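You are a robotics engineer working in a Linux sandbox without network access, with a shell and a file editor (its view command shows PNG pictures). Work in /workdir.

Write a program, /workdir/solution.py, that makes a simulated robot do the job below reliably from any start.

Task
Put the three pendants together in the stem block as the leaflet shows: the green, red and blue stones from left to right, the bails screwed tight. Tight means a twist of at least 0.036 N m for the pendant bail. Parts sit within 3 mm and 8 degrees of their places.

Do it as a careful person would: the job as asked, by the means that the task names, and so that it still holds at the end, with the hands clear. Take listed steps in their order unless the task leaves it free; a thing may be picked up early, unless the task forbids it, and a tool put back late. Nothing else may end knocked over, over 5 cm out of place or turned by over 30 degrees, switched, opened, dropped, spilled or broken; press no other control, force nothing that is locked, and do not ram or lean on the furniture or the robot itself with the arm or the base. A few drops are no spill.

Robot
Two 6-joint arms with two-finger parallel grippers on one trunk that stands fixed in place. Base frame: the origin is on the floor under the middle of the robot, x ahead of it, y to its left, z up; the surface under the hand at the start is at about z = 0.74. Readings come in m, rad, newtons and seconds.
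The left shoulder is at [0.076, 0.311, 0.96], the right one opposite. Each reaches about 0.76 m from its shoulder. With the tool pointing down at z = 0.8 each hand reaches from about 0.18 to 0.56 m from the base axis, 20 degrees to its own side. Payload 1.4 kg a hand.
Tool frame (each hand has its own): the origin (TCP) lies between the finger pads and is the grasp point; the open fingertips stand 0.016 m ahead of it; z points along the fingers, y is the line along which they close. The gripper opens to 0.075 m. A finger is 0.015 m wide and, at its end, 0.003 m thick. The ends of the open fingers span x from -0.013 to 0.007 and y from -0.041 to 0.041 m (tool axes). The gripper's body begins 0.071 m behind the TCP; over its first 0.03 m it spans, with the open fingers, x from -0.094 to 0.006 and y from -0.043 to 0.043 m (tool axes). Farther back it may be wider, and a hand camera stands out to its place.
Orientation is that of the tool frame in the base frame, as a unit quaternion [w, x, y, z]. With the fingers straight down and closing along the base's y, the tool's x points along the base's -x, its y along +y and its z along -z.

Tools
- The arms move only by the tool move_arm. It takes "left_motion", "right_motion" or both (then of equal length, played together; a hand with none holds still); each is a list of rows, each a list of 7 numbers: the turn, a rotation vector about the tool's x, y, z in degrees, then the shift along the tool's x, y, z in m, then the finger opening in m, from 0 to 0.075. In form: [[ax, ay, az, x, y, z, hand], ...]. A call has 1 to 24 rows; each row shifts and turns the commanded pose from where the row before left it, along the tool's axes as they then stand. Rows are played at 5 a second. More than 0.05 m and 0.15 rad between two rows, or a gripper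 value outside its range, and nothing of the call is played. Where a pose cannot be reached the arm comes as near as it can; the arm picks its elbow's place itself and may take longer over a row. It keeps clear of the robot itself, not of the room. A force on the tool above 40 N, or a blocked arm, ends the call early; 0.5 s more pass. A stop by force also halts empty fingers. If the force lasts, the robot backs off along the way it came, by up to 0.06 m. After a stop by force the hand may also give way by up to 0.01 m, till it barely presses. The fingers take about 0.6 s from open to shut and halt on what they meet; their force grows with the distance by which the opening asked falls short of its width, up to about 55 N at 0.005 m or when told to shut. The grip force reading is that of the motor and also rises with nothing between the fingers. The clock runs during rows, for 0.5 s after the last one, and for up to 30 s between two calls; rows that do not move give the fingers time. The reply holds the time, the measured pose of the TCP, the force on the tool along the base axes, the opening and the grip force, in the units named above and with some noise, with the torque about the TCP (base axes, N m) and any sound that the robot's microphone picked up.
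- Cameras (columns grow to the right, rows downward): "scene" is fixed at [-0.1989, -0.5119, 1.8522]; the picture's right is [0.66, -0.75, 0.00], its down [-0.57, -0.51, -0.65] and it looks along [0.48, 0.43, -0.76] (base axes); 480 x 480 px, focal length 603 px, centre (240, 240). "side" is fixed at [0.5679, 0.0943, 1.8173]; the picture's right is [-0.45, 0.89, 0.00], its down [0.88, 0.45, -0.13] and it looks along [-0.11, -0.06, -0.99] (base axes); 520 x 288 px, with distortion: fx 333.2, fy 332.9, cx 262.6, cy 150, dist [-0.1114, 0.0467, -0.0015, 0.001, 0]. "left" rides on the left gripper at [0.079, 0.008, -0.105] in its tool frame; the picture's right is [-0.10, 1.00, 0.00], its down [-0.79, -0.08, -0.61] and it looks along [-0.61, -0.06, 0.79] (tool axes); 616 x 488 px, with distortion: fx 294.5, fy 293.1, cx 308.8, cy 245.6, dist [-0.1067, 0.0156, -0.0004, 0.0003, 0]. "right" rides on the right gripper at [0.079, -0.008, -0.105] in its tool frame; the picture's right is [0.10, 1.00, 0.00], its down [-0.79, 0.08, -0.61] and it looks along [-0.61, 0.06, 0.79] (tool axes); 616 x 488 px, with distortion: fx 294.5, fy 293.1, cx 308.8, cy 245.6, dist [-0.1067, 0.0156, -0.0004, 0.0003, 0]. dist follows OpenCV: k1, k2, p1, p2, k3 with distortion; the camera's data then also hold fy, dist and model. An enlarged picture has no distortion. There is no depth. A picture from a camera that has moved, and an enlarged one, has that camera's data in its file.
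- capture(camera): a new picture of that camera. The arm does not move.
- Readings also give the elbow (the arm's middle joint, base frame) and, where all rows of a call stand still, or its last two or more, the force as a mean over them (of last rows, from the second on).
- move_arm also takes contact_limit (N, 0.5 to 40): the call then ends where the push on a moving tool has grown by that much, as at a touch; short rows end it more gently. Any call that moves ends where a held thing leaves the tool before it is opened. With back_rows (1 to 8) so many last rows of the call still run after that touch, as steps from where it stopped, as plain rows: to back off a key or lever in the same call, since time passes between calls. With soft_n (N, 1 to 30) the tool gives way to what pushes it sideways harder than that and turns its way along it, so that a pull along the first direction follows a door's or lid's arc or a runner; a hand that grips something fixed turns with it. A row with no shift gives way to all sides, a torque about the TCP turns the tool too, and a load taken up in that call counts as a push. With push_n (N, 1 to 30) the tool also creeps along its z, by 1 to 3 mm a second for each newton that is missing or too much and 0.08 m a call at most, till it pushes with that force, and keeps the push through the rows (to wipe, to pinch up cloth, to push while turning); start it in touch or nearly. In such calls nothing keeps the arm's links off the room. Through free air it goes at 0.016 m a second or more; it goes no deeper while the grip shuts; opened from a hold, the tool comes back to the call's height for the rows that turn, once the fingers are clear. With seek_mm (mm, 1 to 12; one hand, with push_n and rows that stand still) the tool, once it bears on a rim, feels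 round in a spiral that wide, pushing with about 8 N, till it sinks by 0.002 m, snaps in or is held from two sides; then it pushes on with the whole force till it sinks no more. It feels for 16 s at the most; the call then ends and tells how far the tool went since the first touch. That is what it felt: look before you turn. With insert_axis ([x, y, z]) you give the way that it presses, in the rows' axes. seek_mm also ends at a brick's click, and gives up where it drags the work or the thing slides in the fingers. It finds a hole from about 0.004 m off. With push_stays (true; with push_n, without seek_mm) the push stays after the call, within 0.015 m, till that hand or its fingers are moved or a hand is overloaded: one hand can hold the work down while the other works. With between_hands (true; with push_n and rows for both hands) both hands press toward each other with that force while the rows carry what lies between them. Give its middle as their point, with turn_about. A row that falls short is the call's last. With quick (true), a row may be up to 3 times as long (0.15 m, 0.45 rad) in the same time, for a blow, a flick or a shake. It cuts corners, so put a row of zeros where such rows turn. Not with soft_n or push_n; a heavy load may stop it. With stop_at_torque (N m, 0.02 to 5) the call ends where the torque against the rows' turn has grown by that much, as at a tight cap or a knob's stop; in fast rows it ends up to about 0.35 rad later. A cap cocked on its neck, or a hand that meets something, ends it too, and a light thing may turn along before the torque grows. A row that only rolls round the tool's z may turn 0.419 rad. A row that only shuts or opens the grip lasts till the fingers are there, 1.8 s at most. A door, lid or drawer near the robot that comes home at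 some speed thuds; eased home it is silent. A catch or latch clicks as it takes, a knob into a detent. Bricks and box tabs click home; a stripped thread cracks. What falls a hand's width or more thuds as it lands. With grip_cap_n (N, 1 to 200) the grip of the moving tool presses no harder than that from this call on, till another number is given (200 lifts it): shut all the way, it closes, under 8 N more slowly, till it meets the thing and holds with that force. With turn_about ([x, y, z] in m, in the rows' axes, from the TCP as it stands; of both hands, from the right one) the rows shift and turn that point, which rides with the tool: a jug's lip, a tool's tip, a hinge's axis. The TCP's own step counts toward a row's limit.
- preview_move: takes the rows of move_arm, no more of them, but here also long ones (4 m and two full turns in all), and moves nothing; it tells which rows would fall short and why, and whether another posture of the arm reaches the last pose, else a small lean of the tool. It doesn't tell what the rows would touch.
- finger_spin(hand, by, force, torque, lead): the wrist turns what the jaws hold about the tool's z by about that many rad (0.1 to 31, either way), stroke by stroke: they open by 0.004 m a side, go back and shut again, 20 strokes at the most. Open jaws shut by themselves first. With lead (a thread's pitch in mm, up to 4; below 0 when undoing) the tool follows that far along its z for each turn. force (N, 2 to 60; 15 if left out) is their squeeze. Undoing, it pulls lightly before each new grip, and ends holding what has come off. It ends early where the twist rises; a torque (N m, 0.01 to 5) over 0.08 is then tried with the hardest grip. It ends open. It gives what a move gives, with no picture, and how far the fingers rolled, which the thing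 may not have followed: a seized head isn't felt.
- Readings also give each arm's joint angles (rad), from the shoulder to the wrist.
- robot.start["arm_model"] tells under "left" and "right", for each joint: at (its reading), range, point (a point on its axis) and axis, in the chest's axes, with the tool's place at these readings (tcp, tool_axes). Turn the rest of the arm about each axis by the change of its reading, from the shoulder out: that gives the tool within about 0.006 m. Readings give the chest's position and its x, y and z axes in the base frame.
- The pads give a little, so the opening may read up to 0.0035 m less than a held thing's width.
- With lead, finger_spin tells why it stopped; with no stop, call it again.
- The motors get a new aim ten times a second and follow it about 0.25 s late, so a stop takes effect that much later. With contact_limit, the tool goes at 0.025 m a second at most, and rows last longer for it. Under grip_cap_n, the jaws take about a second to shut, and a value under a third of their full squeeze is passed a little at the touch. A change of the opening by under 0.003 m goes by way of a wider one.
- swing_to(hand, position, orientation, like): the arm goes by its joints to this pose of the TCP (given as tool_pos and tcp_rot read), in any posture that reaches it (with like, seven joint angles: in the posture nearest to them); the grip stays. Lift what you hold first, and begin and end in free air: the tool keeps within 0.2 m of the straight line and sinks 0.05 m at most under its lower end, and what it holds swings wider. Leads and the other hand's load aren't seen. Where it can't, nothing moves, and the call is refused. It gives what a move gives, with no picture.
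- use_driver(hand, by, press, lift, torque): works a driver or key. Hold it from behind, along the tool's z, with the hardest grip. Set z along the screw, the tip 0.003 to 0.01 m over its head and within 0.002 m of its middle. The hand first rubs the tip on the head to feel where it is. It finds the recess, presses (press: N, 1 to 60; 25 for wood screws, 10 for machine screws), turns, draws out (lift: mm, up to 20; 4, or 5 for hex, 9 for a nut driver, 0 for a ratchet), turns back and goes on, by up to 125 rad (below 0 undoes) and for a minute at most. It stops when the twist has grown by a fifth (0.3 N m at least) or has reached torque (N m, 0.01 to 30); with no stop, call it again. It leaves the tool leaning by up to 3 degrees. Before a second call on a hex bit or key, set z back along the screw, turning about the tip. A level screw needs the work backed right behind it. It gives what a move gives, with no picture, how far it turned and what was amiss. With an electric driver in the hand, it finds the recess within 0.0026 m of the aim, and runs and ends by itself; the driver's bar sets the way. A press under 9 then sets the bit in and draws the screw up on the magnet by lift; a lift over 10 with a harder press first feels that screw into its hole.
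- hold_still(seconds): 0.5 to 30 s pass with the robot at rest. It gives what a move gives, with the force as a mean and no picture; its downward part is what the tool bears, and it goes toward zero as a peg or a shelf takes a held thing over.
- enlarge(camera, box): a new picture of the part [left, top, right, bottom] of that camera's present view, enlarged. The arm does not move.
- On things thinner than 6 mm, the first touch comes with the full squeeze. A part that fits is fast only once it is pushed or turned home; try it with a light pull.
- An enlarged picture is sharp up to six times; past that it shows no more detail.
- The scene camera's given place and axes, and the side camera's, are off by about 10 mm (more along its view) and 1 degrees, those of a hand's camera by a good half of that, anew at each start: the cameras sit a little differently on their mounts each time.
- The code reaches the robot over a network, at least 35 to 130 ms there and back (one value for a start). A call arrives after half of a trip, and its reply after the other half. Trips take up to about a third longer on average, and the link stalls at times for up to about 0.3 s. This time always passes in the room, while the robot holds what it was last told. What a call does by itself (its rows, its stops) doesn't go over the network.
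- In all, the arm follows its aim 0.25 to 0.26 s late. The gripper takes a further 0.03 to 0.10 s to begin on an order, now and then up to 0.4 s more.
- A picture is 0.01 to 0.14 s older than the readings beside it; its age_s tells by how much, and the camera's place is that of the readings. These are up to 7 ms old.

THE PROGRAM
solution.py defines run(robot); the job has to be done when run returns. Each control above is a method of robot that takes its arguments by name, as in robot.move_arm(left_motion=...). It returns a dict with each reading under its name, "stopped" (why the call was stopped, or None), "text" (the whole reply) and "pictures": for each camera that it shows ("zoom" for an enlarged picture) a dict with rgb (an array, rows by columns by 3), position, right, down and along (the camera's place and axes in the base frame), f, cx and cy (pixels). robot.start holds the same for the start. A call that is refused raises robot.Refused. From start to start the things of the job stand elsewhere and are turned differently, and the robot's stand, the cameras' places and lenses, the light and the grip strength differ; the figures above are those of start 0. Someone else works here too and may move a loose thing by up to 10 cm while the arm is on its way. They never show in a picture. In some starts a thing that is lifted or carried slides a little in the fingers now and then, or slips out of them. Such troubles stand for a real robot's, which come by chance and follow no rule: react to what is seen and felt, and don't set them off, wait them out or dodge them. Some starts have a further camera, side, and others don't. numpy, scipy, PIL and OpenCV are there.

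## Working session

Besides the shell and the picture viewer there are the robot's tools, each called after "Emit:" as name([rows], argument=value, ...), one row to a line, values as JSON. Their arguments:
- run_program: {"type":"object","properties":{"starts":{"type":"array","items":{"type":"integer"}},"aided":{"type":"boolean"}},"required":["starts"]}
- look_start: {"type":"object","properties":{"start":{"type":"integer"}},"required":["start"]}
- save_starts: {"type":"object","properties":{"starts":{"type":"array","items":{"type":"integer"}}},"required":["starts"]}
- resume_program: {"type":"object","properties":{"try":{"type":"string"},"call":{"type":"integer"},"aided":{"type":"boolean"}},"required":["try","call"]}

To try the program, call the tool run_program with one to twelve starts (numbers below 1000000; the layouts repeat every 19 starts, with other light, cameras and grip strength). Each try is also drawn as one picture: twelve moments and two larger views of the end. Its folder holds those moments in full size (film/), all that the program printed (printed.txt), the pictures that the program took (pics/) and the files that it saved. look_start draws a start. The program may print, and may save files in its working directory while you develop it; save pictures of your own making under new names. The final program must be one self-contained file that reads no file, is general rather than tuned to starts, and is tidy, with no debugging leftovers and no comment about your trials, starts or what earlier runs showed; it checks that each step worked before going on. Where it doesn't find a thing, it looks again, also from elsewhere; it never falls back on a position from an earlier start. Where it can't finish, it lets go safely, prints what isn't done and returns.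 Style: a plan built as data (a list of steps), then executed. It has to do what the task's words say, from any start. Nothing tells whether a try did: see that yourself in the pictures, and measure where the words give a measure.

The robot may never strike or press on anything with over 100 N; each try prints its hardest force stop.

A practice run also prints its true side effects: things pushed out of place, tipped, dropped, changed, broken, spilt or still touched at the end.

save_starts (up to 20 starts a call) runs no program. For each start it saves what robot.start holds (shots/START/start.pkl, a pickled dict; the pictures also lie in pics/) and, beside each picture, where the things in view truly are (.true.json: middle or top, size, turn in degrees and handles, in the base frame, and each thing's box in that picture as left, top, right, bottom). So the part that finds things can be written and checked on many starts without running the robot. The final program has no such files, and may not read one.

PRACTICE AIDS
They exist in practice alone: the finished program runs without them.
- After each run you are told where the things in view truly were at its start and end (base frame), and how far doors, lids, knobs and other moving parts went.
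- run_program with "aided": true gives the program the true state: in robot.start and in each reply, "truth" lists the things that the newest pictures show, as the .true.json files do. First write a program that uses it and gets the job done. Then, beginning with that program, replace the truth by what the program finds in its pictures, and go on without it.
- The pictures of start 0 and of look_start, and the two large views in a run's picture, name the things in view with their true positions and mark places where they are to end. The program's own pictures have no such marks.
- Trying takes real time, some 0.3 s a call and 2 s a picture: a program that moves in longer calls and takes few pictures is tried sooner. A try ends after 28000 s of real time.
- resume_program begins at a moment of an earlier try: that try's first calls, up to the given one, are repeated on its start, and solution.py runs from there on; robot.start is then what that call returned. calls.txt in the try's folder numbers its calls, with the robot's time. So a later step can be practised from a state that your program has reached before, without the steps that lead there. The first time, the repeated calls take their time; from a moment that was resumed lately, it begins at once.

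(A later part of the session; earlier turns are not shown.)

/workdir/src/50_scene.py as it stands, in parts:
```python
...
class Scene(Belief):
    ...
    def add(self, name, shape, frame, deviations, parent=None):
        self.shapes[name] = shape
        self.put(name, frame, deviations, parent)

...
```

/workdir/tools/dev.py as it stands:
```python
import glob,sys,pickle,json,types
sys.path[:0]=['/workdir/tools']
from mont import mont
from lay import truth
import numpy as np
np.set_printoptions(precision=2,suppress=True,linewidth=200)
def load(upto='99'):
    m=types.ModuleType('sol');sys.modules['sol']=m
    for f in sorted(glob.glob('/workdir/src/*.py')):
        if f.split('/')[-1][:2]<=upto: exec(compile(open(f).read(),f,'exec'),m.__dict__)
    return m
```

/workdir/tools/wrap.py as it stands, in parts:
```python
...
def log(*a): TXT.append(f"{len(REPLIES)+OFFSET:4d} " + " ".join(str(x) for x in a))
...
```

```bash
cd /workdir && cat src/50_scene.py
```

```text
GRID_STEP = 2 * MM
GRID = np.stack(np.meshgrid(np.arange(.17, .8, GRID_STEP), np.arange(-.62, .62, GRID_STEP), indexing="ij"), -1)
WOOD_TINT, GREY_TINT = np.array([.7, -.47]), np.array([.2, .33])
SLABS = {**{f"{side} board": (BOARDS[side], WOOD_TINT, GRID[..., 1] * sign > .05) for side, sign in SIDES.items()},
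         "block": (BLOCK, GREY_TINT, True)}
STONE_TINTS = {"green": np.array([-1.3, -.45]), "red": np.array([2.2, -.25]), "blue": np.array([-.1, 1.7])}
FACETS = unit(np.array([way for way in itertools.product((-1, 0, 1), (-1, 0, 1), (0, 1)) if any(way)]))


def behind_box(eye, points, solid):
    """Whether the lines from the eye to the points run into a box."""
    ends = (np.array([solid.min(0), solid.max(0)])[:, None] - eye) / (points - eye + 1e-12)
    return np.maximum(ends.min(0).max(-1), 0) < np.minimum(ends.max(0).min(-1), 1.002)


class Scene(Belief):
    """The belief about the arms and the things, and how pictures bear on it."""

    def __init__(self):
        super().__init__()
        self.shapes, self.table_tints = {}, {}
        self.doubt_arms()

    def doubt_arms(self):
        """Give the arms' errors their full uncertainty, keeping the present estimates."""
        for side in SIDES:
            parent = None
            for link, value, deviations in (("base", arm_base(side), spread((14, 8, 4), (.4, 1, .1))),
                                            ("joints", JOINT_ERRORS, JOINT_SPREAD),
                                            ("tool", np.eye(4), spread(.5, .15)),
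                                            ("camera", camera_mount(side), spread(6, .45))):
                self.put((side, link), self.values.get((side, link), value), deviations, parent)
                parent = side, link

    def add(self, name, shape, frame, deviations, parent=None):
        self.shapes[name] = shape
        self.put(name, frame, deviations, parent)

    def hang(self, name, parent, deviations, frame=None):
        """Let a thing ride with another one from now on."""
        frame = self.frame(name) if frame is None else frame
        self.put(name, inverse(self.frame(parent)) @ frame, deviations, parent)

    def forget(self, name):
        self.shapes.pop(name, None)
        self.parents[name] = None

    def slabs(self):
        return [name for name in self.shapes if name in SLABS]

    def points(self, name):
        return carry(self.frame(name), np.concatenate(self.shapes[name].solids))

    def floor(self, place):
        """The height of the surface under a place."""
        tops = [0]
        for name in self.slabs():
            spot = carry(inverse(self.frame(name)), place)[:2]
            for solid in (*self.shapes[name].solids, *self.shapes[name].fixtures):
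                low, high = solid[:, :2].min(0), solid[:, :2].max(0)
                if ((low < spot) & (spot < high) & (high - low > .02)).all():
                    tops.append(solid[:, 2].max())
        return TABLE + max(tops)

    def room(self, *ignored):
        """A measure of how near some points come to the table and the things on it."""
        walls = []
        for name, shape in self.shapes.items():
            if name not in ignored:
                frame = self.frame(name)
                normals = FACETS @ rot(yaw_of(frame) * Z).T
                walls += [np.c_[normals, (carry(frame, solid) @ normals.T).max(0)] for solid in (*shape.solids, *shape.fixtures)]
        normals, offsets = np.split(np.array(walls), [3], -1)

        def clearance(points):
            low = points[points[:, 2] < TABLE + .1]
            return (normals @ low.T - offsets).max(1).min(initial=points[:, 2].min() - TABLE)
        return clearance

    def camera(self, view):
        """Go to the moment of a view; gives the name of its camera."""
        self.read(view.side, view.reading)
        return view.side, "camera"

    def hider(self, view, others=(), own=None):
        """A test for points in the camera frame that lie behind the hand, the other things or a thing's own fixtures."""
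        world = inverse(self.frame(self.camera(view)))
        tool = inverse(self.values[view.side, "camera"])
        hand = [Cone(carry(tool, solid)) for solid in finger_solids(view.reading.opening) + [HAND_BODY]]
        things, boxes = [], []
        for name in others:
            frame, shape = world @ self.frame(name), self.shapes[name]
            solids = shape.solids if name != own else ()
            if shape.fixtures:
                boxes += [(inverse(frame), solid) for solid in (*solids, *shape.fixtures)]
            elif view.shows(frame[:3, 3], -200):
                things += [Cone(carry(frame, solid)) for solid in solids]

        def hidden(points):
            covered = np.any([cone.covers(points, .004 + 2 / view.focal) for cone in hand], 0)
            for cone in things:
                covered |= cone.covers(points, 2 / view.focal) & (norm(points) > cone.distance)
            for back, solid in boxes:
                covered |= behind_box(back[:3, 3], carry(back, points), solid)
            return covered
        return hidden

    def exposure(self, view, name):
        """The share of a thing that a view should show."""
        frame = self.relative(name, self.camera(view))[0]
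        return view.exposure(self.shapes[name], frame, self.hider(view, self.shapes, name)) * view.shows(frame[:3, 3])

    def match(self, view, name):
        """Fit a thing in a view; None if too little of it shows."""
        return view.fit(self.shapes[name], *self.expect(name, self.camera(view)), self.hider(view, self.shapes, name))

    def see(self, view, name, play=None):
        """Fit a thing, which may have moved by some play, and take the result in. Gives its merit; zero if it is not there."""
        fit = self.match(view, name)
        if play is not None and fit and fit.merit < .87:
            with self.supposing():
                self.loosen(name, play)
                moved = self.match(view, name)
            if moved and moved.merit > max(.7, fit.merit + .1):
                self.loosen(name, play * moved.differs(fit))
                fit = moved
        if fit is None or fit.merit < .5:
            return 0
        self.absorb(name, self.camera(view), fit, 1 if name in SLABS else .1)
        return fit.merit

    def see_fingers(self, view):
        """Find how the camera sits on the hand from the fingers' outline."""
        names = (view.side, "tool"), self.camera(view)
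        frame, covariance = self.expect(*names)
        fit = view.fit(Shape(finger_solids(view.reading.opening), cue=(-1, .5, .5)), frame, covariance,
                       lambda points: carry(inverse(frame), points)[:, 2] < -.035)
        if fit is None or fit.support < .65:
            return False
        self.absorb(*names, fit)
        return True

    def top_view(self, view, height):
        """A view's tones on the grid at some height, relative to the table's, and where it shows the grid."""
        eye = self.frame(self.camera(view))
        points = carry(inverse(eye), np.dstack([GRID, np.full(GRID.shape[:2], height)]))
        shown = view.shows(points) & (norm(points) < 2 * (eye[2, 3] - height))
        shown[shown] = ~self.hider(view)(points[shown])
        tones = view.sample(cv2.GaussianBlur(view.tones, None, 1), view.project(points))
        seen = tones[shown]
        table = np.median(seen[seen[:, 1] < np.percentile(seen[:, 1], 15) + .15], 0)
        self.table_tints.setdefault(view.side, table[1:])
        return tones - table, shown

    def find_slab(self, views, name):
        """Enter a board or the block where the views show a rectangle of its size and tint."""
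        shape, tint, allowed = SLABS[name]
        votes, counts = np.zeros((2, *GRID.shape[:2]), np.float32)
        for view in views:
            tones, shown = self.top_view(view, TABLE + .01)
            votes += shown * np.where((norm(tones[..., 1:] - tint) < .5 * norm(tint)) & (tones[..., 0] < .9), 1, -1)
            counts += shown
        best = -np.inf, None
        window = GRID[:161, :161] - GRID[80, 80]
        for yaw in np.arange(-180, 0, 5) * DEG:
            beyond = (np.abs(window @ rot(yaw * Z)[:2, :2]) - shape.solids[0].max(0)[:2]).max(-1)
            inner, outer = beyond < .001, (beyond > .006) & (beyond < .026)
            match = cv2.filter2D(votes / np.maximum(counts, 1), -1, inner / inner.sum() - .5 * outer / outer.sum(),
                                 borderType=cv2.BORDER_CONSTANT) * allowed
            if match.max() > best[0]:
                best = match.max(), level_pose(*GRID.reshape(-1, 2)[match.argmax()], TABLE, yaw)
        reverse = name in self.shapes and self.frame(name)[:3, 0] @ best[1][:3, 0] < 0
        self.add(name, shape, best[1] @ level_pose(0, 0, 0, np.pi * reverse), spread((25, 25, 0), (0, 0, 8)))

    def blobs(self, view):
        """Unknown things in a view that are neither table nor wood: (colour or "metal", place, area)."""
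        eye = self.frame(self.camera(view))
        pixels = np.stack(np.meshgrid(*[np.arange(0, n, 2.0) for n in view.size]), -1)
        rays = view.rays(pixels)
        falls = -rays @ eye[2, :3]
        points = rays * ((eye[2, 3] - TABLE - .01) / np.maximum(falls, 1e-3))[..., None]
        places = carry(eye, points)
        shown = (falls > .45 * norm(rays)) & ((places[..., :2] > GRID[0, 0]) & (places[..., :2] < GRID[-1, -1])).all(-1)
        tones = cv2.GaussianBlur(view.tones, None, max(.8, .6 * MM * view.focal / (eye[2, 3] - TABLE)))[::2, ::2]
        known = [name for name, shape in self.shapes.items() if shape not in BOARDS.values()]
        shown[shown] = ~self.hider(view, known)(2 * points[shown])
        tints = tones[..., 1:] - self.table_tints[view.side]
        off_ground = tints - np.clip(tints @ WOOD_TINT / (WOOD_TINT @ WOOD_TINT), 0, 1.4)[..., None] * WOOD_TINT
        masks = {colour: (norm(tints - tint) < .6 * norm(tint)) | ((unit(tints) @ unit(tint) > .93) & (norm(tints) > norm(tint)))
                 for colour, tint in STONE_TINTS.items()}
        masks = {colour: mask & (norm(off_ground) > .45) for colour, mask in masks.items()}
        stones = cv2.dilate(np.any(list(masks.values()), 0).astype(np.uint8), np.ones((7, 7))) > 0
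        masks["metal"] = (off_ground @ unit(GREY_TINT) > .17) & ~stones
        areas = (2 * points[..., 2] / view.focal) ** 2 / norm(rays)
        found = []
        for label, mask in masks.items():
            count, numbers = cv2.connectedComponents(cv2.dilate((mask & shown).astype(np.uint8), np.ones((3, 3))))
            for number in range(1, count):
                blob = (numbers == number) & mask & shown
                if 25 * MM ** 2 < areas[blob].sum() < 1600 * MM ** 2:
                    found.append((label, places[blob].mean(0), areas[blob].sum()))
        return found

    def resting_poses(self, view, kind, spot):
        """The poses in which a part may lie on the line of sight to a spot, each with its deviations."""
        eye = self.frame(self.camera(view))[:3, 3]
        for floor, (height, tip, roll) in itertools.product(TABLE + FLOORS, kind.rests):
            middle = eye + (spot - eye) * (floor + height * MM - eye[2]) / (spot[2] - eye[2])
            if any(abs(self.floor(middle + 6 * MM * way) - floor) < 2 * MM for way in (X, -X, Y, -Y)):
                for yaw in range(0, 360, 30) if tip == 90 else range(0, 180, 30) if kind in (STEM, BAIL) else [0]:
                    yield (pose(middle, rot(yaw * DEG * Z) @ rot(tip * DEG * Y) @ rot(roll * DEG * Z)),
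                           spread((4, 4, .5), 12 if tip == 90 else (.5, .5, 12)))

    def bore_axes(self, views, name):
        """Axes with z along a stone's bore, from the dark spot on it."""
        ring, place = lathe((1, 0), sides=12) / MM, self.frame(name)[:3, 3]
        probes = np.r_[1.2 * ring + 5.4 * Z, 3.3 * ring + 5.8 * Z] * MM
        turns = np.array([rot(np.array([x, y, 0]) * DEG) for x in range(-100, 101, 4) for y in range(-100, 101, 4) if np.hypot(x, y) < 102])
        darkness = np.zeros(len(turns))
        for view, end in itertools.product(views, (1, -1)):
            eye = self.frame(self.camera(view))
            points = carry(inverse(eye), place + end * probes @ turns.transpose(0, 2, 1))
            light = np.log(view.sample(cv2.GaussianBlur(view.rgb.max(-1), None, 1), view.project(points)) + 5)
            step = np.clip(np.percentile(light[:, 12:] - light[:, :12], 25, axis=1), -.1, .4)
            shown = ~self.hider(view, self.shapes, name)(points.mean(1))
            darkness += step * shown * np.clip(4 * end * turns[:, :, 2] @ unit(eye[:3, 3] - place) - 1, 0, 1)
        best = turns[darkness.argmax()]
        return best if best[2, 2] < np.cos(15 * DEG) else np.eye(3)

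    def discover(self, views, name, kind, seeds):
        """Enter a part in the likeliest of some poses, if the views bear one of them out."""
        def enter(seed, views):
            self.add(name, kind.shape, *seed)
            return np.mean([self.see(view, name) for view in views if self.exposure(view, name) > .5] or 0)

        def merit(seed, views):
            with self.supposing():
                return enter(seed, views)
        seeds = sorted(seeds, key=lambda seed: -merit(seed, views[:1]))[:5]
        best, seed = max(((merit(seed, views), seed) for seed in seeds), key=lambda pair: pair[0], default=(0, None))
        if best < .55:
            return False
        enter(seed, views)
        if kind is STONE:
            axes = self.bore_axes(views, name)
            enter((pose(self.frame(name)[:3, 3], axes), spread((1, 1, .5), .5 if axes[2, 2] == 1 else 5)), views)
        return True

    def plate_vote(self, view):
        """Positive if a view shows the block's plate at its front or a bare back; negative for the reverse."""
        block = self.expect("block", self.camera(view))[0]
        hidden, vote = self.hider(view, self.shapes.keys() - {"block"}), 0
        for sign in (1, -1):
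            face = np.array([(x, -27.5 * sign, 10) for x in range(-30, 31, 5)]) * MM
            points = carry(block, face)
            points = points[view.shows(points) & ~hidden(points)]
            if len(points) > 5 and -sign * unit(inverse(block)[:3, 3] - face.mean(0))[1] > .25:
                vote += sign * (2 * np.mean(view.sample(view.tones, view.project(points)[None])[..., 2] < -.9) - 1)
        return vote
```

```bash
cd /workdir && cat src/60_arm.py src/70_plan.py src/90_run.py
```

```text
# ---------------------------------------------------------------- moving an arm

FRICTION = np.array([4, 13, 9, 8, 6.5, 6]) * 1e-3  # the shoulder's is for a load of 10 N m
STROKE = np.array([0, 16, 16, -32, 0, 0]) * 1e-3    # lowers the tool by about a centimetre
PINCH = np.array([.4, 0, 12]) * MM
CRUISE = TABLE + .11


def bearing(side, place):
    """The direction from an arm's base to a place."""
    x, y = (place - arm_base(side)[:3, 3])[:2]
    return np.arctan2(y, x)


class Arm:
    """An arm, steered in the scene's frame. Each joint's command leads it by what its friction holds back."""

    def __init__(self, robot, scene, side):
        self.robot, self.scene, self.side = robot, scene, side
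        self.tool, self.eye = (side, "tool"), (side, "camera")
        self.opening, self.in_step, self.parked = OPEN, False, False
        self.friction, self.sense = FRICTION, np.zeros(6)
        self.note(robot.start)

    def note(self, reply, command=None):
        """Take in a reply. Without a command, or after a stop, the motors' aim is only roughly known."""
        sign = SIDES[self.side]
        angles = np.delete(reply[f"{self.side}_joint angles"], 2) - np.pi / 2 * np.array([0, 0, 1, 1, 1, 0])
        joints = angles * (-sign, 1, 1, 1, sign, sign)
        tool, origins, turns = chain(joints)
        slopes = np.cross(np.einsum("jab,jb->ja", turns, AXES), tool[:3, 3] - origins).T
        joints += np.linalg.pinv(slopes) @ (reply[f"{self.side}_tool_pos"] - (arm_base(self.side) @ tool)[:3, 3])
        self.command = joints if command is None or reply["stopped"] else command
        self.in_step &= self.command is command
        self.reading = Reading(joints, np.zeros(6), reply[f"{self.side}_gripper_width"])
        self.scene.read(self.side, self.reading)

    def frame(self):
        self.scene.read(self.side, self.reading)
        return self.scene.frame(self.tool)

    def joints_for(self, goal, margin=0.0):
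        """The angles that the motors read with the tool at a pose; None if it is out of reach."""
        values = self.scene.values
        true = joints = solve_joints(inverse(values[self.side, "base"]) @ goal @ inverse(values[self.tool]))
        if true is None:
            return None
        for _ in range(1 if margin else 3):
            joints = true - Reading(joints, np.zeros(6), 0).gains() @ values[self.side, "joints"]
        return joints if ((joints > LOWEST + margin) & (joints < HIGHEST - margin)).all() else None

    def joints_near(self, goal):
        """The angles for a pose, with the fingers tilted outwards as far as it takes to reach it."""
        hinge = rot(bearing(self.side, goal[:3, 3]) * Z) @ Y
        for tilt in np.arange(0, 60, 2) * DEG:
            joints = self.joints_for(nudged(goal, np.r_[0, 0, 0, -tilt * hinge]))
            if joints is not None:
                return joints
        raise Trouble(f"the {self.side} arm cannot reach {goal[:3, 3].round(3)}")

    def leads(self, joints, ways):
        """How far the commands must be ahead of the joints to turn them these ways, or to leave them at rest."""
        leads = ways * self.friction
        leads[1] = (leads[1] - .0025) * gravity_torques(joints)[1] / 10
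        return leads

    def play(self, commands, pace=.03, rest=1, **options):
        """Go through a list of joint commands."""
        turn = .25 if options.get("quick") else .11
        path = [chain(self.command)[0]]
        for start, end in itertools.pairwise([self.command, *commands]):
            middle = chain((start + end) / 2)[0]
            ways = 2 * np.array([gap(middle, path[-1]), gap(chain(end)[0], middle)])
            count = int(np.ceil(max(*norm(ways[:, :3]) / pace, *norm(ways[:, 3:]) / turn) - 1e-6))
            path += [chain(joints)[0] for joints in np.linspace(start, end, count + 1)[1:]]
        steps = [inverse(here) @ there for here, there in itertools.pairwise(path)] + rest * [np.eye(4)]
        rows = [np.r_[rotvec(step[:3, :3]) / DEG, step[:3, 3], self.opening].tolist() for step in steps]
        for first in range(0, len(rows), 24):
            reply = self.robot.move_arm(**{f"{self.side}_motion": rows[first:first + 24]}, **options)
            self.note(reply, commands[-1])
            self.parked = False
            if reply["stopped"]:
                raise Trouble(f"the {self.side} arm stopped: {reply['stopped']}")

    def follow(self, route, pace=.008, free=True, **options):
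        """Take the joints through a list of angles. In free air, learn from how far they fall short."""
        commands, ways, run, self.sense = [], None, np.zeros(6), .6 * self.sense
        for here, there in itertools.pairwise([self.reading.joints, *route]):
            before, ways = ways, np.sign(there - here) * (np.abs(there - here) > FRICTION / 4)
            run = run * (ways == before) + np.abs(there - here)
            self.sense = np.clip(self.sense + (there - here) / .008, -1, 1)
            commands += [joints + self.leads(joints, ways) for joints in (here, there)[np.array_equal(ways, before):]]
        self.play(commands, pace, **options)
        if free:
            short = (run > FRICTION) * np.abs(ways) * (self.command - self.reading.joints - self.leads(self.reading.joints, ways))
            short /= max(1, norm(gap(chain(self.command - short)[0], chain(self.command)[0])[:3]) / .004)
            self.friction = np.clip(self.friction + .08 * ways * np.clip(short, -FRICTION, FRICTION), .6 * FRICTION, 1.6 * FRICTION)
            self.command = self.command - .35 * short

    def eased(self):
        """The present leads, cut down so that the joints do not creep on."""
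        joints = self.reading.joints
        return np.clip(self.command - joints, self.leads(joints, -.4), self.leads(joints, .4))

    def hold(self):
        self.play([self.reading.joints + self.eased()], rest=0)

    def grip(self, opening, force=200):
        self.hold()
        self.opening = opening
        self.play([self.command], rest=2, grip_cap_n=force)

    def swing(self, goal):
        """A wide move through free air; it also makes the motors' aim known."""
        command = self.joints_near(goal)
        aim = arm_base(self.side) @ chain(command)[0]
        turn = Rotation.from_matrix(aim[:3, :3]).as_quat()[[3, 0, 1, 2]]
        reply = self.robot.swing_to(hand=self.side, position=aim[:3, 3].tolist(), orientation=turn.tolist())
        self.in_step, self.parked, self.sense = True, False, np.clip((command - self.reading.joints) / .02, -1, 1)
        self.note(reply, command)
        self.play([self.command])

    def travel(self, goal):
        """Up, over and down to a pose."""
        if self.frame()[2, 3] < CRUISE - .01:
            self.glide(raised(self.frame(), CRUISE - self.frame()[2, 3]), pace=.02)
        if not self.in_step:
            self.swing(raised(self.frame(), .02))
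        start, first = self.frame(), self.reading.joints
        over = raised(goal, max(0, CRUISE - goal[2, 3]))
        last = self.joints_near(over)
        ends, route = [chain(joints)[0][:3, 3] for joints in (first, last)], []
        for share in np.linspace(0, 1, 3 + int(norm(over[:3, 3] - start[:3, 3]) / .028))[1:]:
            between = first + share * (last - first)
            straight = solve_joints(pose(ends[0] + share * (ends[1] - ends[0]), chain(between)[0][:3, :3]))
            route.append(straight if straight is not None and ((straight > LOWEST) & (straight < HIGHEST)).all() else between)
        drop = over[2, 3] - goal[2, 3]
        route += [self.joints_near(raised(goal, height)) for height in np.arange(0, drop, .02)[::-1]]
        self.follow(route, .03, rest=2)

    def glide(self, *goals, **options):
        """Straight moves from pose to pose."""
        route = []
        for here, goal in itertools.pairwise([self.frame(), *goals]):
            way = gap(goal, here)
            route += [self.joints_near(nudged(here, share * way)) for share in np.linspace(0, 1, 2 + int(norm(way[:3]) / .016))[1:]]
        self.follow(route, **options)

    def miss(self, goal, focus=PINCH):
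        return carry(goal, focus) - carry(self.frame(), focus)

    def approach(self, goal, focus=PINCH, tolerance=.5 * MM):
        """Come down on a pose by the same short stroke, till a point on the tool is in place."""
        there = carry(goal, focus)
        for _ in range(5):
            if norm(gap(goal, self.frame())[3:]) < 1.2 * DEG:
                here = carry(self.frame(), focus)
                goal = pose(there, rot((bearing(self.side, there) - bearing(self.side, here)) * Z)) @ pose(-here) @ self.frame()
            joints = self.joints_near(goal)
            self.follow([joints - STROKE, joints])
            if norm(self.miss(goal, focus) * (1, 1, .5)) < tolerance:
                return

    def sink(self, depth):
        """Go straight down in short steps, till the tool is held back."""
        start = self.frame()
        lead = np.where(STROKE, self.command - self.reading.joints, self.eased())
        for drop in np.linspace(0, depth, 2 + int(depth / .006))[1:]:
            self.play([self.joints_near(raised(start, -drop)) + lead], pace=.004)
            if self.miss(raised(start, -drop))[2] < -3.5 * MM:
                return

    def park(self):
        if not self.parked:
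            sign = SIDES[self.side]
            self.travel(pose((.25, .42 * sign, .95), hand_axes(.5 * sign)))
            self.parked = True

    def look(self, points=None, margin=.02):
        """A view from the hand's camera, whole or enlarged on some points."""
        lens = self.robot.start["pictures"][self.side]
        size = np.array(lens["rgb"].shape[1::-1])
        middle = half = size / 2
        if points is not None:
            seen = carry(inverse(self.frame() @ self.scene.values[self.eye]), points)
            flat = seen[:, :2] / seen[:, 2:]
            pixels = flat / (1 + .107 * norm(flat)[:, None] ** 2) * lens["f"] + (lens["cx"], lens["cy"])
            extent = np.ptp(pixels, axis=0) + 2 * margin * lens["f"] / seen[:, 2].mean()
            half = half * np.clip((extent / size).max(), 1 / 5, 1)
            middle = np.clip((pixels.min(0) + pixels.max(0)) / 2, half, size - half)
        reply = self.robot.enlarge(camera=self.side, box=np.r_[middle - half, middle + half].round().astype(int).tolist())
        return View(reply["pictures"]["zoom"], self.side, replace(self.reading, sense=self.sense))


# ---------------------------------------------------------------- choosing grasps and ways

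HOVER = 40 * MM
BENCH = level_pose(.305, 0, TABLE, -90 * DEG)
NEAR_EDGE, LEAFLET_FOOT = .175, .665
SPOTS = [(.32, y) for y in (.27, .21, .33, .39)]
TILTS = range(-35, 50, 5)
DETOUR = 15  # the cost of setting a part down on its way


@dataclass
class Grasp:
    arm: Arm
    tool: np.ndarray  # the tool's pose, from the place that it pinches
    opening: float


def pinching(place, axes):
    """The tool pose that has a place between its fingertips."""
    return pose(place - axes @ (PINCH - 4 * MM * axes[2, 0] * X), axes)


def strain(arm, tool):
    """How awkward a pose is for an arm; infinite if it cannot come down on it."""
    joints = arm.joints_for(tool, .06)
    if joints is None or arm.joints_for(raised(tool, HOVER), .02) is None:
        return np.inf
    tilt = np.arccos(-tool[2, 2].clip(-1, 1))
    return (tilt / .45) ** 2 + (joints[4] / .7) ** 2 + (joints[5] / 1.4) ** 2 + 12 * max(0, -.2 - joints[2]) ** 2


def crowding(clearance, arm, tool, opening):
    """How cramped the hand is at a pose; infinite if it touches something."""
    free = clearance(carry(raised(tool, 4 * MM), hand_points(arm.side, opening)))
    sight = np.linspace(PINCH, camera_mount(arm.side)[:3, 3], 40)[6:]
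    return np.inf if free < -1 * MM else max(0, 4.5 - free / MM) ** 2 + 2 * (clearance(carry(tool, sight)) < 0)


def headings_for(kind, frame):
    """The directions along which the fingers may lie on a part, each with a cost."""
    axis = frame[:3, 2]
    if kind in (STEM, BAIL) and abs(axis[2]) < .7:
        return [(np.arctan2(axis[1], axis[0]) + (flip + skew) * DEG, abs(skew) / 3) for flip in (0, 180) for skew in (0, -12, 12, -24, 24)]
    return [(yaw_of(frame) + turn * DEG, 0) for turn in range(0, 360, 90 if kind is STEM else 15)]


def right_way_up(kind, held):
    """A part's pose in the hand; a stone is taken to have its top towards the wrist."""
    return held @ pose(axes=DOWN) if kind is STONE and held[2, 2] > 0 else held


def best_grasp(scene, arms, name, kind, ending):
    """The cheapest grasp of a part, given the cost of ending up with each way of holding it."""
    frame, clearance = scene.frame(name), scene.room(name)
    place = carry(frame, kind.grip * Z)
    options = []
    for arm, (heading, cost), tilt in itertools.product(arms, headings_for(kind, frame), TILTS):
        tool = pinching(place, hand_axes(heading, tilt * DEG))
        cost += strain(arm, tool)
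        options += [(cost + 2 * abs(shift), arm, tool @ pose(shift * MM * X)) for shift in (0, 2.5, -2)]
    least, best = np.inf, None
    for cost, arm, tool in sorted(options, key=lambda option: option[0]):
        if cost >= least:
            break
        cost += ending(arm, inverse(tool) @ frame)
        for spare, extra in ((14, 0), (9, 1), (6, 3)):
            opening = kind.width + spare * MM
            if cost + extra < least and (total := cost + extra + crowding(clearance, arm, tool, opening)) < least:
                least, best = total, Grasp(arm, pose(-place) @ tool, opening)
    return best


def seating(scene, name, kind, seat, slant):
    """An ending with the part on its seat, for a hand that holds it at no more than some slant."""
    clearance = scene.room(name)

    def ending(arm, held):
        held = right_way_up(kind, held)
        if held[2, 2] > -np.cos(slant * DEG) or abs(held[1, 2]) > .2:
            return np.inf, None
        tools = [seat @ level_pose(0, 0, kind.let_go, turn * DEG) @ inverse(held) for turn in range(0, 360, 90 if kind is STEM else 15)]
        costs = [strain(arm, tool) for tool in tools]
        costs = [cost + (crowding(clearance, arm, raised(tool, 4 * MM), kind.width + 6 * MM) if cost < np.inf else 0)
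                 for cost, tool in zip(costs, tools)]
        oblique = 1 - (held[:3, 2] @ unit(camera_mount(arm.side)[:3, 3] - PINCH)) ** 2
        return min(costs) + 10 * oblique, tools[np.argmin(costs)]
    return ending


def staging(scene, name, kind):
    """An ending with the part on a free spot near the arm: upright, or else lying so that the next grasp can right it."""
    clearance = scene.room(name)

    @functools.cache
    def choices(arm):
        spots = [np.array([x, SIDES[arm.side] * y, TABLE + 6 * MM]) for x, y in SPOTS]
        spot = max(spots, key=lambda spot: min(.07, *(norm(scene.points(other) - spot).min() for other in scene.shapes if other != name)))
        tools = np.array([pinching(spot, hand_axes(bearing(arm.side, spot) + turn * DEG, tilt * DEG))
                          for turn in range(-90, 91, 15) for tilt in TILTS])
        return tools, np.array([strain(arm, tool) + crowding(clearance, arm, tool, kind.width + 14 * MM) for tool in tools])

    def ending(arm, held):
        tools, costs = choices(arm)
        axes = tools[:, :3, :3] @ right_way_up(kind, held)[:3, 2]
        tilts = np.arccos((np.abs(axes) if kind is STONE else axes)[:, 2].clip(-1, 1)) / DEG
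        askew = np.abs(axes @ rot(bearing(arm.side, tools[0, :3, 3]) * Z)[:, 1:]).sum(1)
        costs = costs + np.where(tilts < kind.steady, 15 * tilts / kind.steady, 50 + 40 * askew)
        tool = tools[costs.argmin()]
        return costs.min(), raised(tool, TABLE - carry(tool @ held, np.concatenate(kind.shape.solids))[:, 2].min())
    return ending


def block_gaps(places, yaw, points):
    """How far the block stays from the nearest of some points, for each of its places."""
    offsets = (points[:, :2] - places[..., None, :2]) @ rot(yaw * Z)[:2, :2]
    return (np.abs(offsets) - BLOCK.solids[0].max(0)[:2]).max(-1).min(-1, initial=np.inf)


def drag_route(scene):
    """The block's poses on its cheapest way to the bench, round the boards and, if it can be, round the loose parts."""
    start = scene.frame("block")
    shifts = np.meshgrid(np.arange(-28, 10), np.arange(-20, 21), indexing="ij")
    places, yaws = start[:2, 3] + .012 * np.stack(shifts, -1), yaw_of(start) + np.arange(0, 360, 7.5) * DEG
    fixed = np.concatenate([carry(scene.frame(f"{side} board"), edge_points(box(220, 200, 0, 0)[::2], .015)) for side in SIDES]
                           + [np.linspace((x, -.4, 0), (x, .4, 0), 60) for x in (NEAR_EDGE, LEAFLET_FOOT)])
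    loose = np.concatenate([scene.points(name)[::20] for name in scene.shapes if name not in scene.slabs()])
    to_fixed, to_loose = (np.stack([block_gaps(places, yaw, points) for yaw in yaws], -1) for points in (fixed, loose))
    toll = 1 + 40 * np.clip(1 - to_fixed / .022, 0, None) ** 3 + 8 * np.clip(1.5 - to_loose / .02, 0, 1)
    astray = np.clip(np.abs(places - BENCH[:2, 3]) - (.022, .025), 0, None).sum(-1)[..., None] / .012
    askew = np.clip(np.abs(wrapped(yaws - yaw_of(BENCH))) / DEG - 8, 0, None) / 7.5
    moves = np.array([move for move in itertools.product((-1, 0, 1), repeat=3) if any(move)])
    toll[[0, -1]] = toll[:, [0, -1]] = np.inf
    cost, onward = 200 * (astray + askew) + 2 * toll, np.full(toll.shape, -1)
    for _, (number, move) in itertools.product(range(40), enumerate(moves)):
        through = np.roll(cost, -move, (0, 1, 2)) + norm(move) * toll
        onward[through < cost], cost = number, np.minimum(cost, through)
    route = [(28, 20, 0)]
    while onward[route[-1]] >= 0:
        route.append(tuple((route[-1] + moves[onward[route[-1]]]) % toll.shape))
    return [level_pose(*places[i, j], TABLE, yaws[k]) for i, j, k in route]


def block_grasp(scene, arms, route):
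    """The arm and the tool's pose on the block that take it farthest along a route, and how far."""
    clearance = scene.room("block")
    best = -np.inf, None
    for arm, along, flip, tilt in itertools.product(arms, range(-90, 91, 30), (0, np.pi), (0, 15, 30)):
        hold = pinching(np.array([along, 0, 9]) * MM, hand_axes(flip, tilt * DEG))
        costs = []
        for frame in route:
            cost = strain(arm, frame @ hold)
            if cost == np.inf or crowding(clearance, arm, frame @ hold, 56 * MM if costs else 70 * MM) == np.inf:
                break
            costs.append(cost)
        merit = len(costs) - np.mean(costs) - abs(along) / 25 if len(costs) > 1 else -np.inf
        if merit > best[0]:
            best = merit, (arm, hold, len(costs))
    if best[1] is None:
        raise Trouble("no hand can get hold of the block")
    return best[1]


# ---------------------------------------------------------------- the plan

def three(name, kind, home=None):
    return [Part(f"{place} {name}", kind, slot, home=home) for slot, place in enumerate(("left", "middle", "right"))]


PARTS = [*three("stem", STEM, ("left board", 65, 34)),
         *three("lower dome", LOWER_DOME, ("left board", 0, 25.6)),
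         *[Part(f"{colour} stone", STONE, slot, colour) for slot, colour in enumerate(("green", "red", "blue"))],
         *three("upper dome", UPPER_DOME, ("right board", 40.5, 27)),
         *three("bail", BAIL)]

PLAN = [("look round", Job.survey),
        ("find the parts", Job.take_stock, PARTS),
        ("bring the block near", Job.bring_block),
        *[(f"fit the {part.name}", Job.mount, part) for part in PARTS],
        *[(f"tighten the {part.name}", Job.screw, part) for part in PARTS if part.kind is BAIL],
        ("take the hands away", Job.rest)]


def attempt(job, step, arguments):
    """Do a step, taking stock anew after each trouble; gives the last trouble if it never works."""
    for again in range(4):
        try:
            if again:
                job.recover()
            return step(job, *arguments)
        except (Trouble, job.robot.Refused) as error:
            trouble = error
    return trouble


def run(robot):
    job = Job(robot)
    for number, (_, step, *arguments) in enumerate(PLAN):
        trouble = attempt(job, step, arguments)
        if trouble:
            with contextlib.suppress(Trouble, robot.Refused):
                job.rest()
            print(f"Stopped, since {trouble}. Not done: " + "; ".join(title for title, *_ in PLAN[number:]))
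            return
```

```bash
cd /workdir && cat tools/wrap.py tools/build.py tools/lg tools/ed.py; cat tools/replay.py; ls runs | tail -20; df -h /workdir | tail -1
```

```text
# ======== development wrapper
import pickle, traceback, sys
np.set_printoptions(precision=1, suppress=True, linewidth=220)
TXT, REPLIES, HOOK = [], [], {}
def log(*a): TXT.append(f"{len(REPLIES)+OFFSET:4d} " + " ".join(str(x) for x in a))
def mm(v): return (np.asarray(v) * 1e3).round(1)
class Recorder:
    def __init__(s, robot): s._r = robot; s.start = robot.start; s.Refused = robot.Refused
    def __getattr__(s, n):
        def call(**k):
            try: r = getattr(s._r, n)(**k)
            except s.Refused as e: log("REFUSED", n, e); raise
            q = dict(r); q["pictures"] = {c: {a: b for a, b in p.items() if a != "rgb"} for c, p in r.get("pictures", {}).items()}
            REPLIES.append((n, k, q))
            t = r.get("text", "")
            if r.get("t", 0) > CAP: log("TROUBLE time cap"); raise SystemExit
            if n not in ("move_arm", "enlarge", "swing_to") or r.get("stopped") or "sound" in t.lower():
                log("!!", n, r.get("stopped"), " | ".join(l for l in t.split("\n") if not l.startswith(("left_", "right_", "chest"))))
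            return r
        return call
def patch(cls, name, after=None, before=None):
    f = getattr(cls, name)
    def g(*a, **k):
        if before: before(*a, **k)
        r = f(*a, **k)
        if after: after(r, *a, **k)
        return r
    setattr(cls, name, g)
def tiltof(T): return round(np.arccos(np.clip(T[2, 2], -1, 1)) / DEG, 1)
_match = Scene.match
def match(s, view, name):
    exp = s.expect(name, s.camera(view))[0]; f = _match(s, view, name)
    if sys._getframe(2).f_code.co_name == "enter" and sys._getframe(3).f_code.co_name == "merit": return f
    if f is not None and sys._getframe(1).f_code.co_name == "see":
        R = s.frame(s.camera(view))[:3, :3]; g = gap(f.frame, exp)
        log(f"    fit {name}: sup {f.support:.2f} sur {f.surprise:.1f} d", mm(R @ g[:3]), (R @ g[3:] / DEG).round(1), "" if f.merit >= .5 else "REJ")
        if "fit" in HOOK: HOOK["fit"](s, view, name, exp, f)
    elif f is None and name not in s.slabs() and sys._getframe(1).f_code.co_name == "see": log(f"    fit {name}: none")
    return f
Scene.match = match
def _glide(r, s, *goals, **k):
    goal = goals[-1]; focus = sys._getframe(2).f_locals.get("focus", PINCH)
    log(f"  glide {s.side[0]} miss", mm(s.miss(goal, focus)), (gap(goal, s.frame())[3:] / DEG).round(1), "z", mm(carry(s.frame(), focus)[2] - TABLE), "lead", mm(s.command - s.reading.joints).round().astype(int), "F", REPLIES[-1][2].get(s.side + "_force"), "Tz", REPLIES[-1][2].get(s.side + "_torque")[2], "w", mm(s.reading.opening))
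patch(Arm, "glide", _glide)
def _follow(r, s, *a, **k):
    f = sys._getframe(2)
    if f.f_code.co_name == "approach":
        goal, focus = f.f_locals["goal"], f.f_locals["focus"]
        log(f"  stroke {s.side[0]} miss", mm(s.miss(goal, focus)), (gap(goal, s.frame())[3:] / DEG).round(1), "lead", mm(s.command - s.reading.joints).round().astype(int), "q3", s.reading.joints[2].round(2))
patch(Arm, "follow", _follow)
def _play(r, s, *a, **k):
    f = sys._getframe(2)
    if f.f_code.co_name == "sink": log("  sink", mm(f.f_locals["drop"]), "went", -mm(s.miss(f.f_locals["start"])), "F", REPLIES[-1][2].get(s.side + "_force"))
patch(Arm, "play", _play)
def _held(r, s, *others):
    f = sys._getframe(2)
    if f.f_code.co_name != "insert": f = f.f_back
    arm = s.held[0]
    if f.f_code.co_name == "insert": log("   mouth off", -mm(arm.miss(*f.f_locals["goal"](0))), (gap(f.f_locals["goal"](0)[0], arm.frame())[3:] / DEG).round(1), *true_error(s))
def true_error(s):
    T = REPLIES[-1][2].get("truth")
    if not T: return ()
    T = T if isinstance(T, list) else T.get("things", T)
    part = s.held[1]; p = s.scene.frame(part.name)[:3, 3]; b = carry(s.scene.frame("block"), .01 * Z)
    own = [t for t in T if part.name.split()[-1] in t["name"] and "block" not in t["name"]]; blk = [np.array(t["centre"]) for t in T if "block" in t["name"]]
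    if not own or not blk: return ()
    t = min(own, key=lambda t: norm(t["centre"] - blk[0] - (p - b)))
    return "true-believed", mm(t["centre"] - blk[0] - (p - b)), "tilt", t["tilt"], "stems", [t["tilt"] for t in T if t["name"] == "pendant stem" and norm(t["centre"] - blk[0]) < .09]
patch(Job, "check_held", _held)
patch(Job, "recover", None, lambda s: log("RECOVER"))
patch(Job, "set_down", None, lambda s: log("SETDOWN"))
patch(Arm, "travel", lambda r, s, goal, **k: log(f"  travel {s.side[0]}", mm(goal[:3, 3]), "tilt", round(180 - tiltof(goal)), "miss", mm(s.miss(goal)), "w", mm(s.reading.opening)))
patch(Arm, "grip", lambda r, s, *a, **k: log(f"  grip {s.side[0]}", a, "->", mm(s.reading.opening), REPLIES[-1][2].get(s.side + "_grip_force")))
def _put(r, s, name, v, dev, parent=None):
    if isinstance(name, str) and isinstance(parent, tuple) and sys._getframe(2).f_code.co_name == "pick": log(f"   = {name} before", mm(v[:3, 3]), "axis", (np.arcsin(v[:2, 2]) / DEG).round(1), "yaw", round(yaw_of(v) / DEG, 1))
patch(Belief, "put", _put)
def _obs(r, s, arm, *names, **k):
    for n in names[:1]:
        if n in s.scene.shapes:
            v = s.scene.values[n]; log(f"   = {n} in {s.scene.parents[n]}", mm(v[:3, 3]), "axis", (np.arcsin(v[:2, 2]) / DEG).round(1), "yaw", round(yaw_of(v) / DEG, 1))
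    if sys._getframe(2).f_code.co_name == "has_taken": log("   PULL gap", mm(s.scene.relative(*names[::-1])[0][:3, 3]), r)
patch(Job, "observe", _obs)
patch(Job, "identify", lambda r, s, part, place: log("identify", part.name, mm(place), r, *((mm(s.scene.frame(part.name)[:3, 3]), tiltof(s.scene.frame(part.name))) if r else ())))
patch(Scene, "discover", lambda r, s, views, n, *a: log("   = discover", n, r, *((mm(s.values[n][:3, 3]), "tilt", tiltof(s.frame(n)), "yaw", round(yaw_of(s.frame(n)) / DEG)) if r else ())))
_init = Trouble.__init__
def tinit(s, *a): log("TROUBLE", *a); _init(s, *a)
Trouble.__init__ = tinit
class Saver(pickle.Pickler):
    def persistent_id(s, o):
        if isinstance(o, Recorder): return ("robot",)
        if isinstance(o, View): return ("view",)
        if isinstance(o, Part): return ("part", o.name)
        if isinstance(o, type) and globals().get(o.__name__) is o: return ("class", o.__name__)
        if isinstance(o, Shape): return ("shape", [k for k, v in SHAPES.items() if v is o][0])
SHAPES = dict(BOARDS, block=BLOCK, **{p.name: p.kind.shape for p in PARTS})
def load_state(path, robot):
    class Loader(pickle.Unpickler):
        def persistent_load(s, i):
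            return robot if i[0] == "robot" else None if i[0] == "view" else globals()[i[1]] if i[0] == "class" else SHAPES[i[1]] if i[0] == "shape" else [p for p in PARTS if p.name == i[1]][0]
    return Loader(open(path, "rb")).load()
_run, OFFSET = run, 0
def run(robot):
    global OFFSET, Job
    rec = Recorder(robot); first = 0
    if RESUME:
        OFFSET, first, start, job = load_state(RESUME, rec); rec.start = start
        J = Job; Job = lambda robot: job
    def wrapped_step(k, title, step):
        def f(job, *a):
            global Job
            if RESUME: Job = J
            log("STEP", k, title, "t", next((r[2]["t"] for r in REPLIES[::-1] if "t" in r[2]), 0))
            start = dict(rec.start, pictures={c: dict(p, rgb=np.zeros((*p["rgb"].shape[:2], 0))) for c, p in rec.start["pictures"].items()})
            if "fit" not in HOOK: Saver(open(f"state{k:02d}.pkl", "wb")).dump((len(REPLIES) + OFFSET, k, start, job))
            return step(job, *a)
        return f
    PLAN[:] = [(t, wrapped_step(k, t, f), *a) for k, (t, f, *a) in enumerate(PLAN) if k >= first and (STEPS is None or k in STEPS)]
    t0 = time.process_time()
    try: _run(rec)
    except SystemExit: pass
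    except Exception: log(traceback.format_exc()); print(traceback.format_exc()[-600:])
    finally:
        log("END cpu", round(time.process_time() - t0))
        if "fit" not in HOOK:
            open("log.txt", "w").write("\n".join(TXT) + "\n"); pickle.dump((robot.start, REPLIES), open("log.pkl", "wb"))
            for l in [l for l in TXT if "TROUBLE" in l][:6]: print(l[:110])
import glob,sys
a=dict(x.split('=',1) for x in sys.argv[1:] if '=' in x)
s=''.join(open(f).read() for f in sorted(glob.glob('/workdir/src/*.py')))
if 'final' not in sys.argv:
    s+=f"\n\nRESUME = {a.get('resume')!r}\nSTEPS = {a.get('steps')}\nCAP = {a.get('cap',3200)}\n"+open('/workdir/tools/wrap.py').read()
    if 'extra' in a: s+=open(a['extra']).read()
compile(s,'solution.py','exec');open('/workdir/solution.py','w').write(s);print(len(s.split('\n')),'lines')
#!/bin/bash
# lg RUN from to [grep -v pattern]
awk -v a=$2 -v b=$3 '$1+0>=a && $1+0<=b' /workdir/runs/$1/log.txt | grep -Ev "${4:-board:}" | sed -E 's/ lead \[[^]]*\]//; s/ +/ /g; s/\[ /[/g; s/ \]/]/g' | cut -c1-${W:-130}
def ed(f,*pairs):
    import glob
    p=f if f.startswith('/') else glob.glob(f'/workdir/src/{f}*.py')[0];s=open(p).read()
    for a,b in zip(pairs[::2],pairs[1::2]):
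        if isinstance(a,tuple):
            i=s.index(a[0]);j=s.index(a[1],i+1) if a[1] else len(s);s=s[:i]+b+s[j:]
        else:
            assert s.count(a)==1,(s.count(a),a);s=s.replace(a,b)
    open(p,'w').write(s)
"""replay.py RUN calls... [cur] [w=..] [k=..] [cols=..] [crop=name]: overlays of the fits at these calls"""
import sys,os;sys.path.insert(0,'/workdir/tools')
from dev import *
import cv2
from PIL import Image
class Stop(BaseException): pass
def replay(run,upto=10**9,cur=False,hook=None,pre=None):
    d=f'/workdir/runs/{run}';start,R=pickle.load(open(d+'/log.pkl','rb'))
    src=open(d+'/solution.py').read()
    if cur:
        k=src.index('\nRESUME = ');k2=src.index('# ======== development')
        src=''.join(open(f).read() for f in sorted(glob.glob('/workdir/src/*.py')))+src[k:k2]+open('/workdir/tools/wrap.py').read()+src[src.index('print(l[:110])')+15:]
    m=types.ModuleType('sol');sys.modules['sol']=m;exec(compile(src,'sol','exec'),m.__dict__)
    if cur=='flex':
        if not os.path.exists(d+'/cmds.pkl'):
            C={}
            def rec(m0): m0.patch(m0.Arm,'note',lambda r,s,*a:C.__setitem__(len(m0.REPLIES),(s.side,s.command.copy())))
            replay(run,pre=rec);pickle.dump(C,open(d+'/cmds.pkl','wb'));sys.modules['sol']=m
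        C=pickle.load(open(d+'/cmds.pkl','rb'));ARMS={};_note=m.Arm.note
        def note(s,reply,command=None):
            ARMS[s.side]=s;ks=[k for k in C if 0<k<=rb.n and C[k][0]==s.side]
            _note(s,reply,C[max(ks)][1] if ks else command)
        m.Arm.note=note
    m.time=types.SimpleNamespace(sleep=lambda s:None,process_time=m.time.process_time)
    class Robot:
        class Refused(Exception): pass
        n=0
        def __getattr__(s,name):
            def call(**k):
                if s.n>=len(R) or s.n+m.OFFSET>=upto: raise Stop
                if cur=='flex':
                    while name=='enlarge' and s.n<len(R) and R[s.n][0]!='enlarge':
                        s.n+=1
                        if s.n in C: ARMS[C[s.n][0]].note(R[s.n-1][2])
                    if s.n>=len(R): raise Stop
                    m.OFFSET=0
                    if name!='enlarge' and R[s.n][0]=='enlarge':
                        del m.REPLIES[s.n-1:];return [x[2] for x in R[:s.n] if x[0]!='enlarge'][-1]
                    m.REPLIES[:]=R[:s.n];name_=R[s.n][0]
                else: name_=name
                n,_,r=R[s.n];s.n+=1
                if n!=name_: print('diverged at',s.n+m.OFFSET);raise Stop
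                r=dict(r);r['pictures']={c:dict(p,rgb=np.array(Image.open(pic(s.n,c)).convert('RGB'))) for c,p in r['pictures'].items()}
                return r
            return call
    def pic(n,c):
        return files[n]
    ns=[k+1 for k,x in enumerate(R) if x[0]=='enlarge']
    files=m.FILES=dict(zip(ns,sorted(glob.glob(d+'/pics/*_zoom.png'),key=lambda f:int(f.split('/')[-1].split('_')[0]))[-len(ns):]))
    rb=Robot();rb.start=start;m.HOOK['fit']=(lambda *a:hook(m,rb.n+m.OFFSET,*a)) if hook else (lambda *a:None)
    if pre: pre(m)
    try: m.run(rb)
    except Stop: pass
    return m
def draw(v,items,k=2):
    im=cv2.resize(np.clip(255*(v.rgb/255)**.7,0,255).astype(np.uint8),None,fx=k,fy=k,interpolation=cv2.INTER_CUBIC)
    for pts,col in items:
        for u in v.project(pts): cv2.circle(im,tuple(np.round(((u+.5)*k-.5)*16).astype(int).tolist()),14,col,-1,cv2.LINE_AA,4)
    return im
if __name__=='__main__':
    o=dict(x.split('=') for x in sys.argv if '=' in x);calls=[int(x) for x in sys.argv[2:] if x.isdigit()];V={}
    def hook(m,n,sc,view,name,exp,f):
        if n in calls:
            h=sc.hider(view,sc.shapes,name);ok=f.merit>=.5
            V.setdefault(n,(view,[]))[1].append((view.outline(sc.shapes[name],f.frame,h,120)[0],(0,255,0) if ok else (255,0,0)))
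    m=replay(sys.argv[1],max(calls),'flex' if 'flex' in sys.argv else 'cur' in sys.argv,hook)
    ims=[]
    for n in calls:
        if n in V: im=draw(*V[n],int(o.get('k',2)))
        else: im=np.array(Image.open(m.FILES[n-m.OFFSET]).convert('RGB').resize((1232,976)))
        c=float(o.get('crop',1));H,W=im.shape[:2];im=im[int(H*(1-c)/2):int(H*(1+c)/2),int(W*(1-c)/2):int(W*(1+c)/2)].copy()
        cv2.putText(im,str(n),(5,25),0,.8,(255,255,0),2);ims.append(im)
    mont(ims,'/workdir/tmp/m.png',int(o.get('cols',3)),int(o.get('w',600)))
    if 'log' in sys.argv: print('\n'.join(m.TXT[-int(o.get('n',40)):]))
015_start2
016_start1
017_start1
017_start2
017_start9
018_start13
018_start3
018_start7
019_start13
020_start13
021_start13
022_start101
022_start102
022_start116
023_start101
023_start102
024_start101
024_start102
024_start116
flex
/dev/vda        252G  3.5G   78G   5% /
```

```bash
cd /workdir && timeout 500 python tools/replay.py 024_start116 730 w=900 cols=1; W=170 tools/lg 024_start116 726 735 zzz
```

```text
 726 fit green stone: sup 0.96 sur 0.6 d [0.2 -0.2 0.] [-0. -0.1 0.2] 
 726 fit left lower dome: sup 0.84 sur 2.9 d [-0.7 -0.3 -0.1] [0. 0. -0.1] 
 726 fit block: sup 0.96 sur 4.5 d [0.5 0.2 0.] [0. -0.1 0.] 
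 726 = green stone in left stem [0.1 0.1 9.] axis [0. -0.] yaw -104.5
 726 STEP 12 fit the left upper dome t 1095.6
 727 glide l miss [0.2 -0.3 -0.3] [-0. -0.1 -0.] z 100.2 F [-1.0, 1.1, -2.3] Tz -0.02 w 24.8
 728 travel l [250. 420. 950.] tilt 0 miss [-0.8 0.7 1.1] w 24.8
 729 travel r [551.3 -178.5 816.8] tilt 15 miss [-0.1 3.3 3.1] w 54.2
 730 fit left upper dome: sup 0.49 sur 4.4 d [4.5 0.3 0.9] [0.6 -0.2 -0.2] REJ
 730 fit left upper dome: sup 0.71 sur 2.1 d [4.6 -0. 0.] [0.9 0. -0.2] 
 730 fit right board: sup 0.61 sur 0.4 d [-0. -0.1 0.] [-0. 0. -0.1] 
 730 = left upper dome in right board [-70. 40.5 27.] axis [0. 0.] yaw 0.0
 730 TROUBLE the left upper dome is not where it was
 730 RECOVER
 732 grip r (0.0662,) -> 66.0 0.1
 733 glide r miss [-0.7 0.9 -1.] [0. 0.2 0.] z 99.5 F [-0.2, 0.2, -2.3] Tz 0.0 w 66.0
 734 travel r [250. -420. 950.] tilt 0 miss [1.4 -1.6 -0.4] w 66.0
 735 travel l [394.9 285.7 1040.] tilt 25 miss [-0.6 0.6 2.8] w 24.8
```

```bash
cd /workdir && grep -n "TROUBLE\|STEP\|RECOVER" runs/024_start101/log.txt | cut -c1-150; python - <<'E'
import pickle
s,R=pickle.load(open('runs/024_start101/log.pkl','rb'))
seen=set()
for i,(n,k,r) in enumerate(R):
    t=" | ".join(l for l in r.get('text','').split("\n") if not l.startswith(("left_", "right_", "chest","t:")))
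    if n=='move_arm' and t[:25] not in seen:
        seen.add(t[:25]); print(i+1,n,t[:400])
E
```

```text
1:   0 STEP 0 look round t 0
80:  73 STEP 1 find the parts t 56.7
138: 108 STEP 2 bring the block near t 145.2
173: 162 STEP 3 fit the left stem t 227.0
513: 358 STEP 6 fit the left lower dome t 534.0
874: 534 STEP 9 fit the green stone t 788.9
1229: 692 TROUBLE the green stone is not in its place
1230: 692 RECOVER
1303: 739 STEP 9 fit the green stone t 1090.8
1332: 763 TROUBLE the green stone is not where it was
1333: 763 RECOVER
1399: 819 STEP 9 fit the green stone t 1246.3
1447: 880 TROUBLE the green stone is not in the fingers
1448: 880 RECOVER
1516: 940 STEP 9 fit the green stone t 1579.0
1527: 958 TROUBLE the left arm stopped: stopped in row 2 (left hand): the force on the tool passed its limit at 40 N (the readings are from after the 
2 move_arm left joints allow a turn about the tool's z of: [1.396, -2.793]
5 move_arm right joints allow a turn about the tool's z of: [2.793, -1.396]
748 move_arm left hand out of reach, approached as far as the arm can: row 11 (row 11: the arm would meet the robot's body; short by 0.011 m and 0.0 rad) | left joints allow a turn about the tool's z of: [1.571, -1.745]
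```

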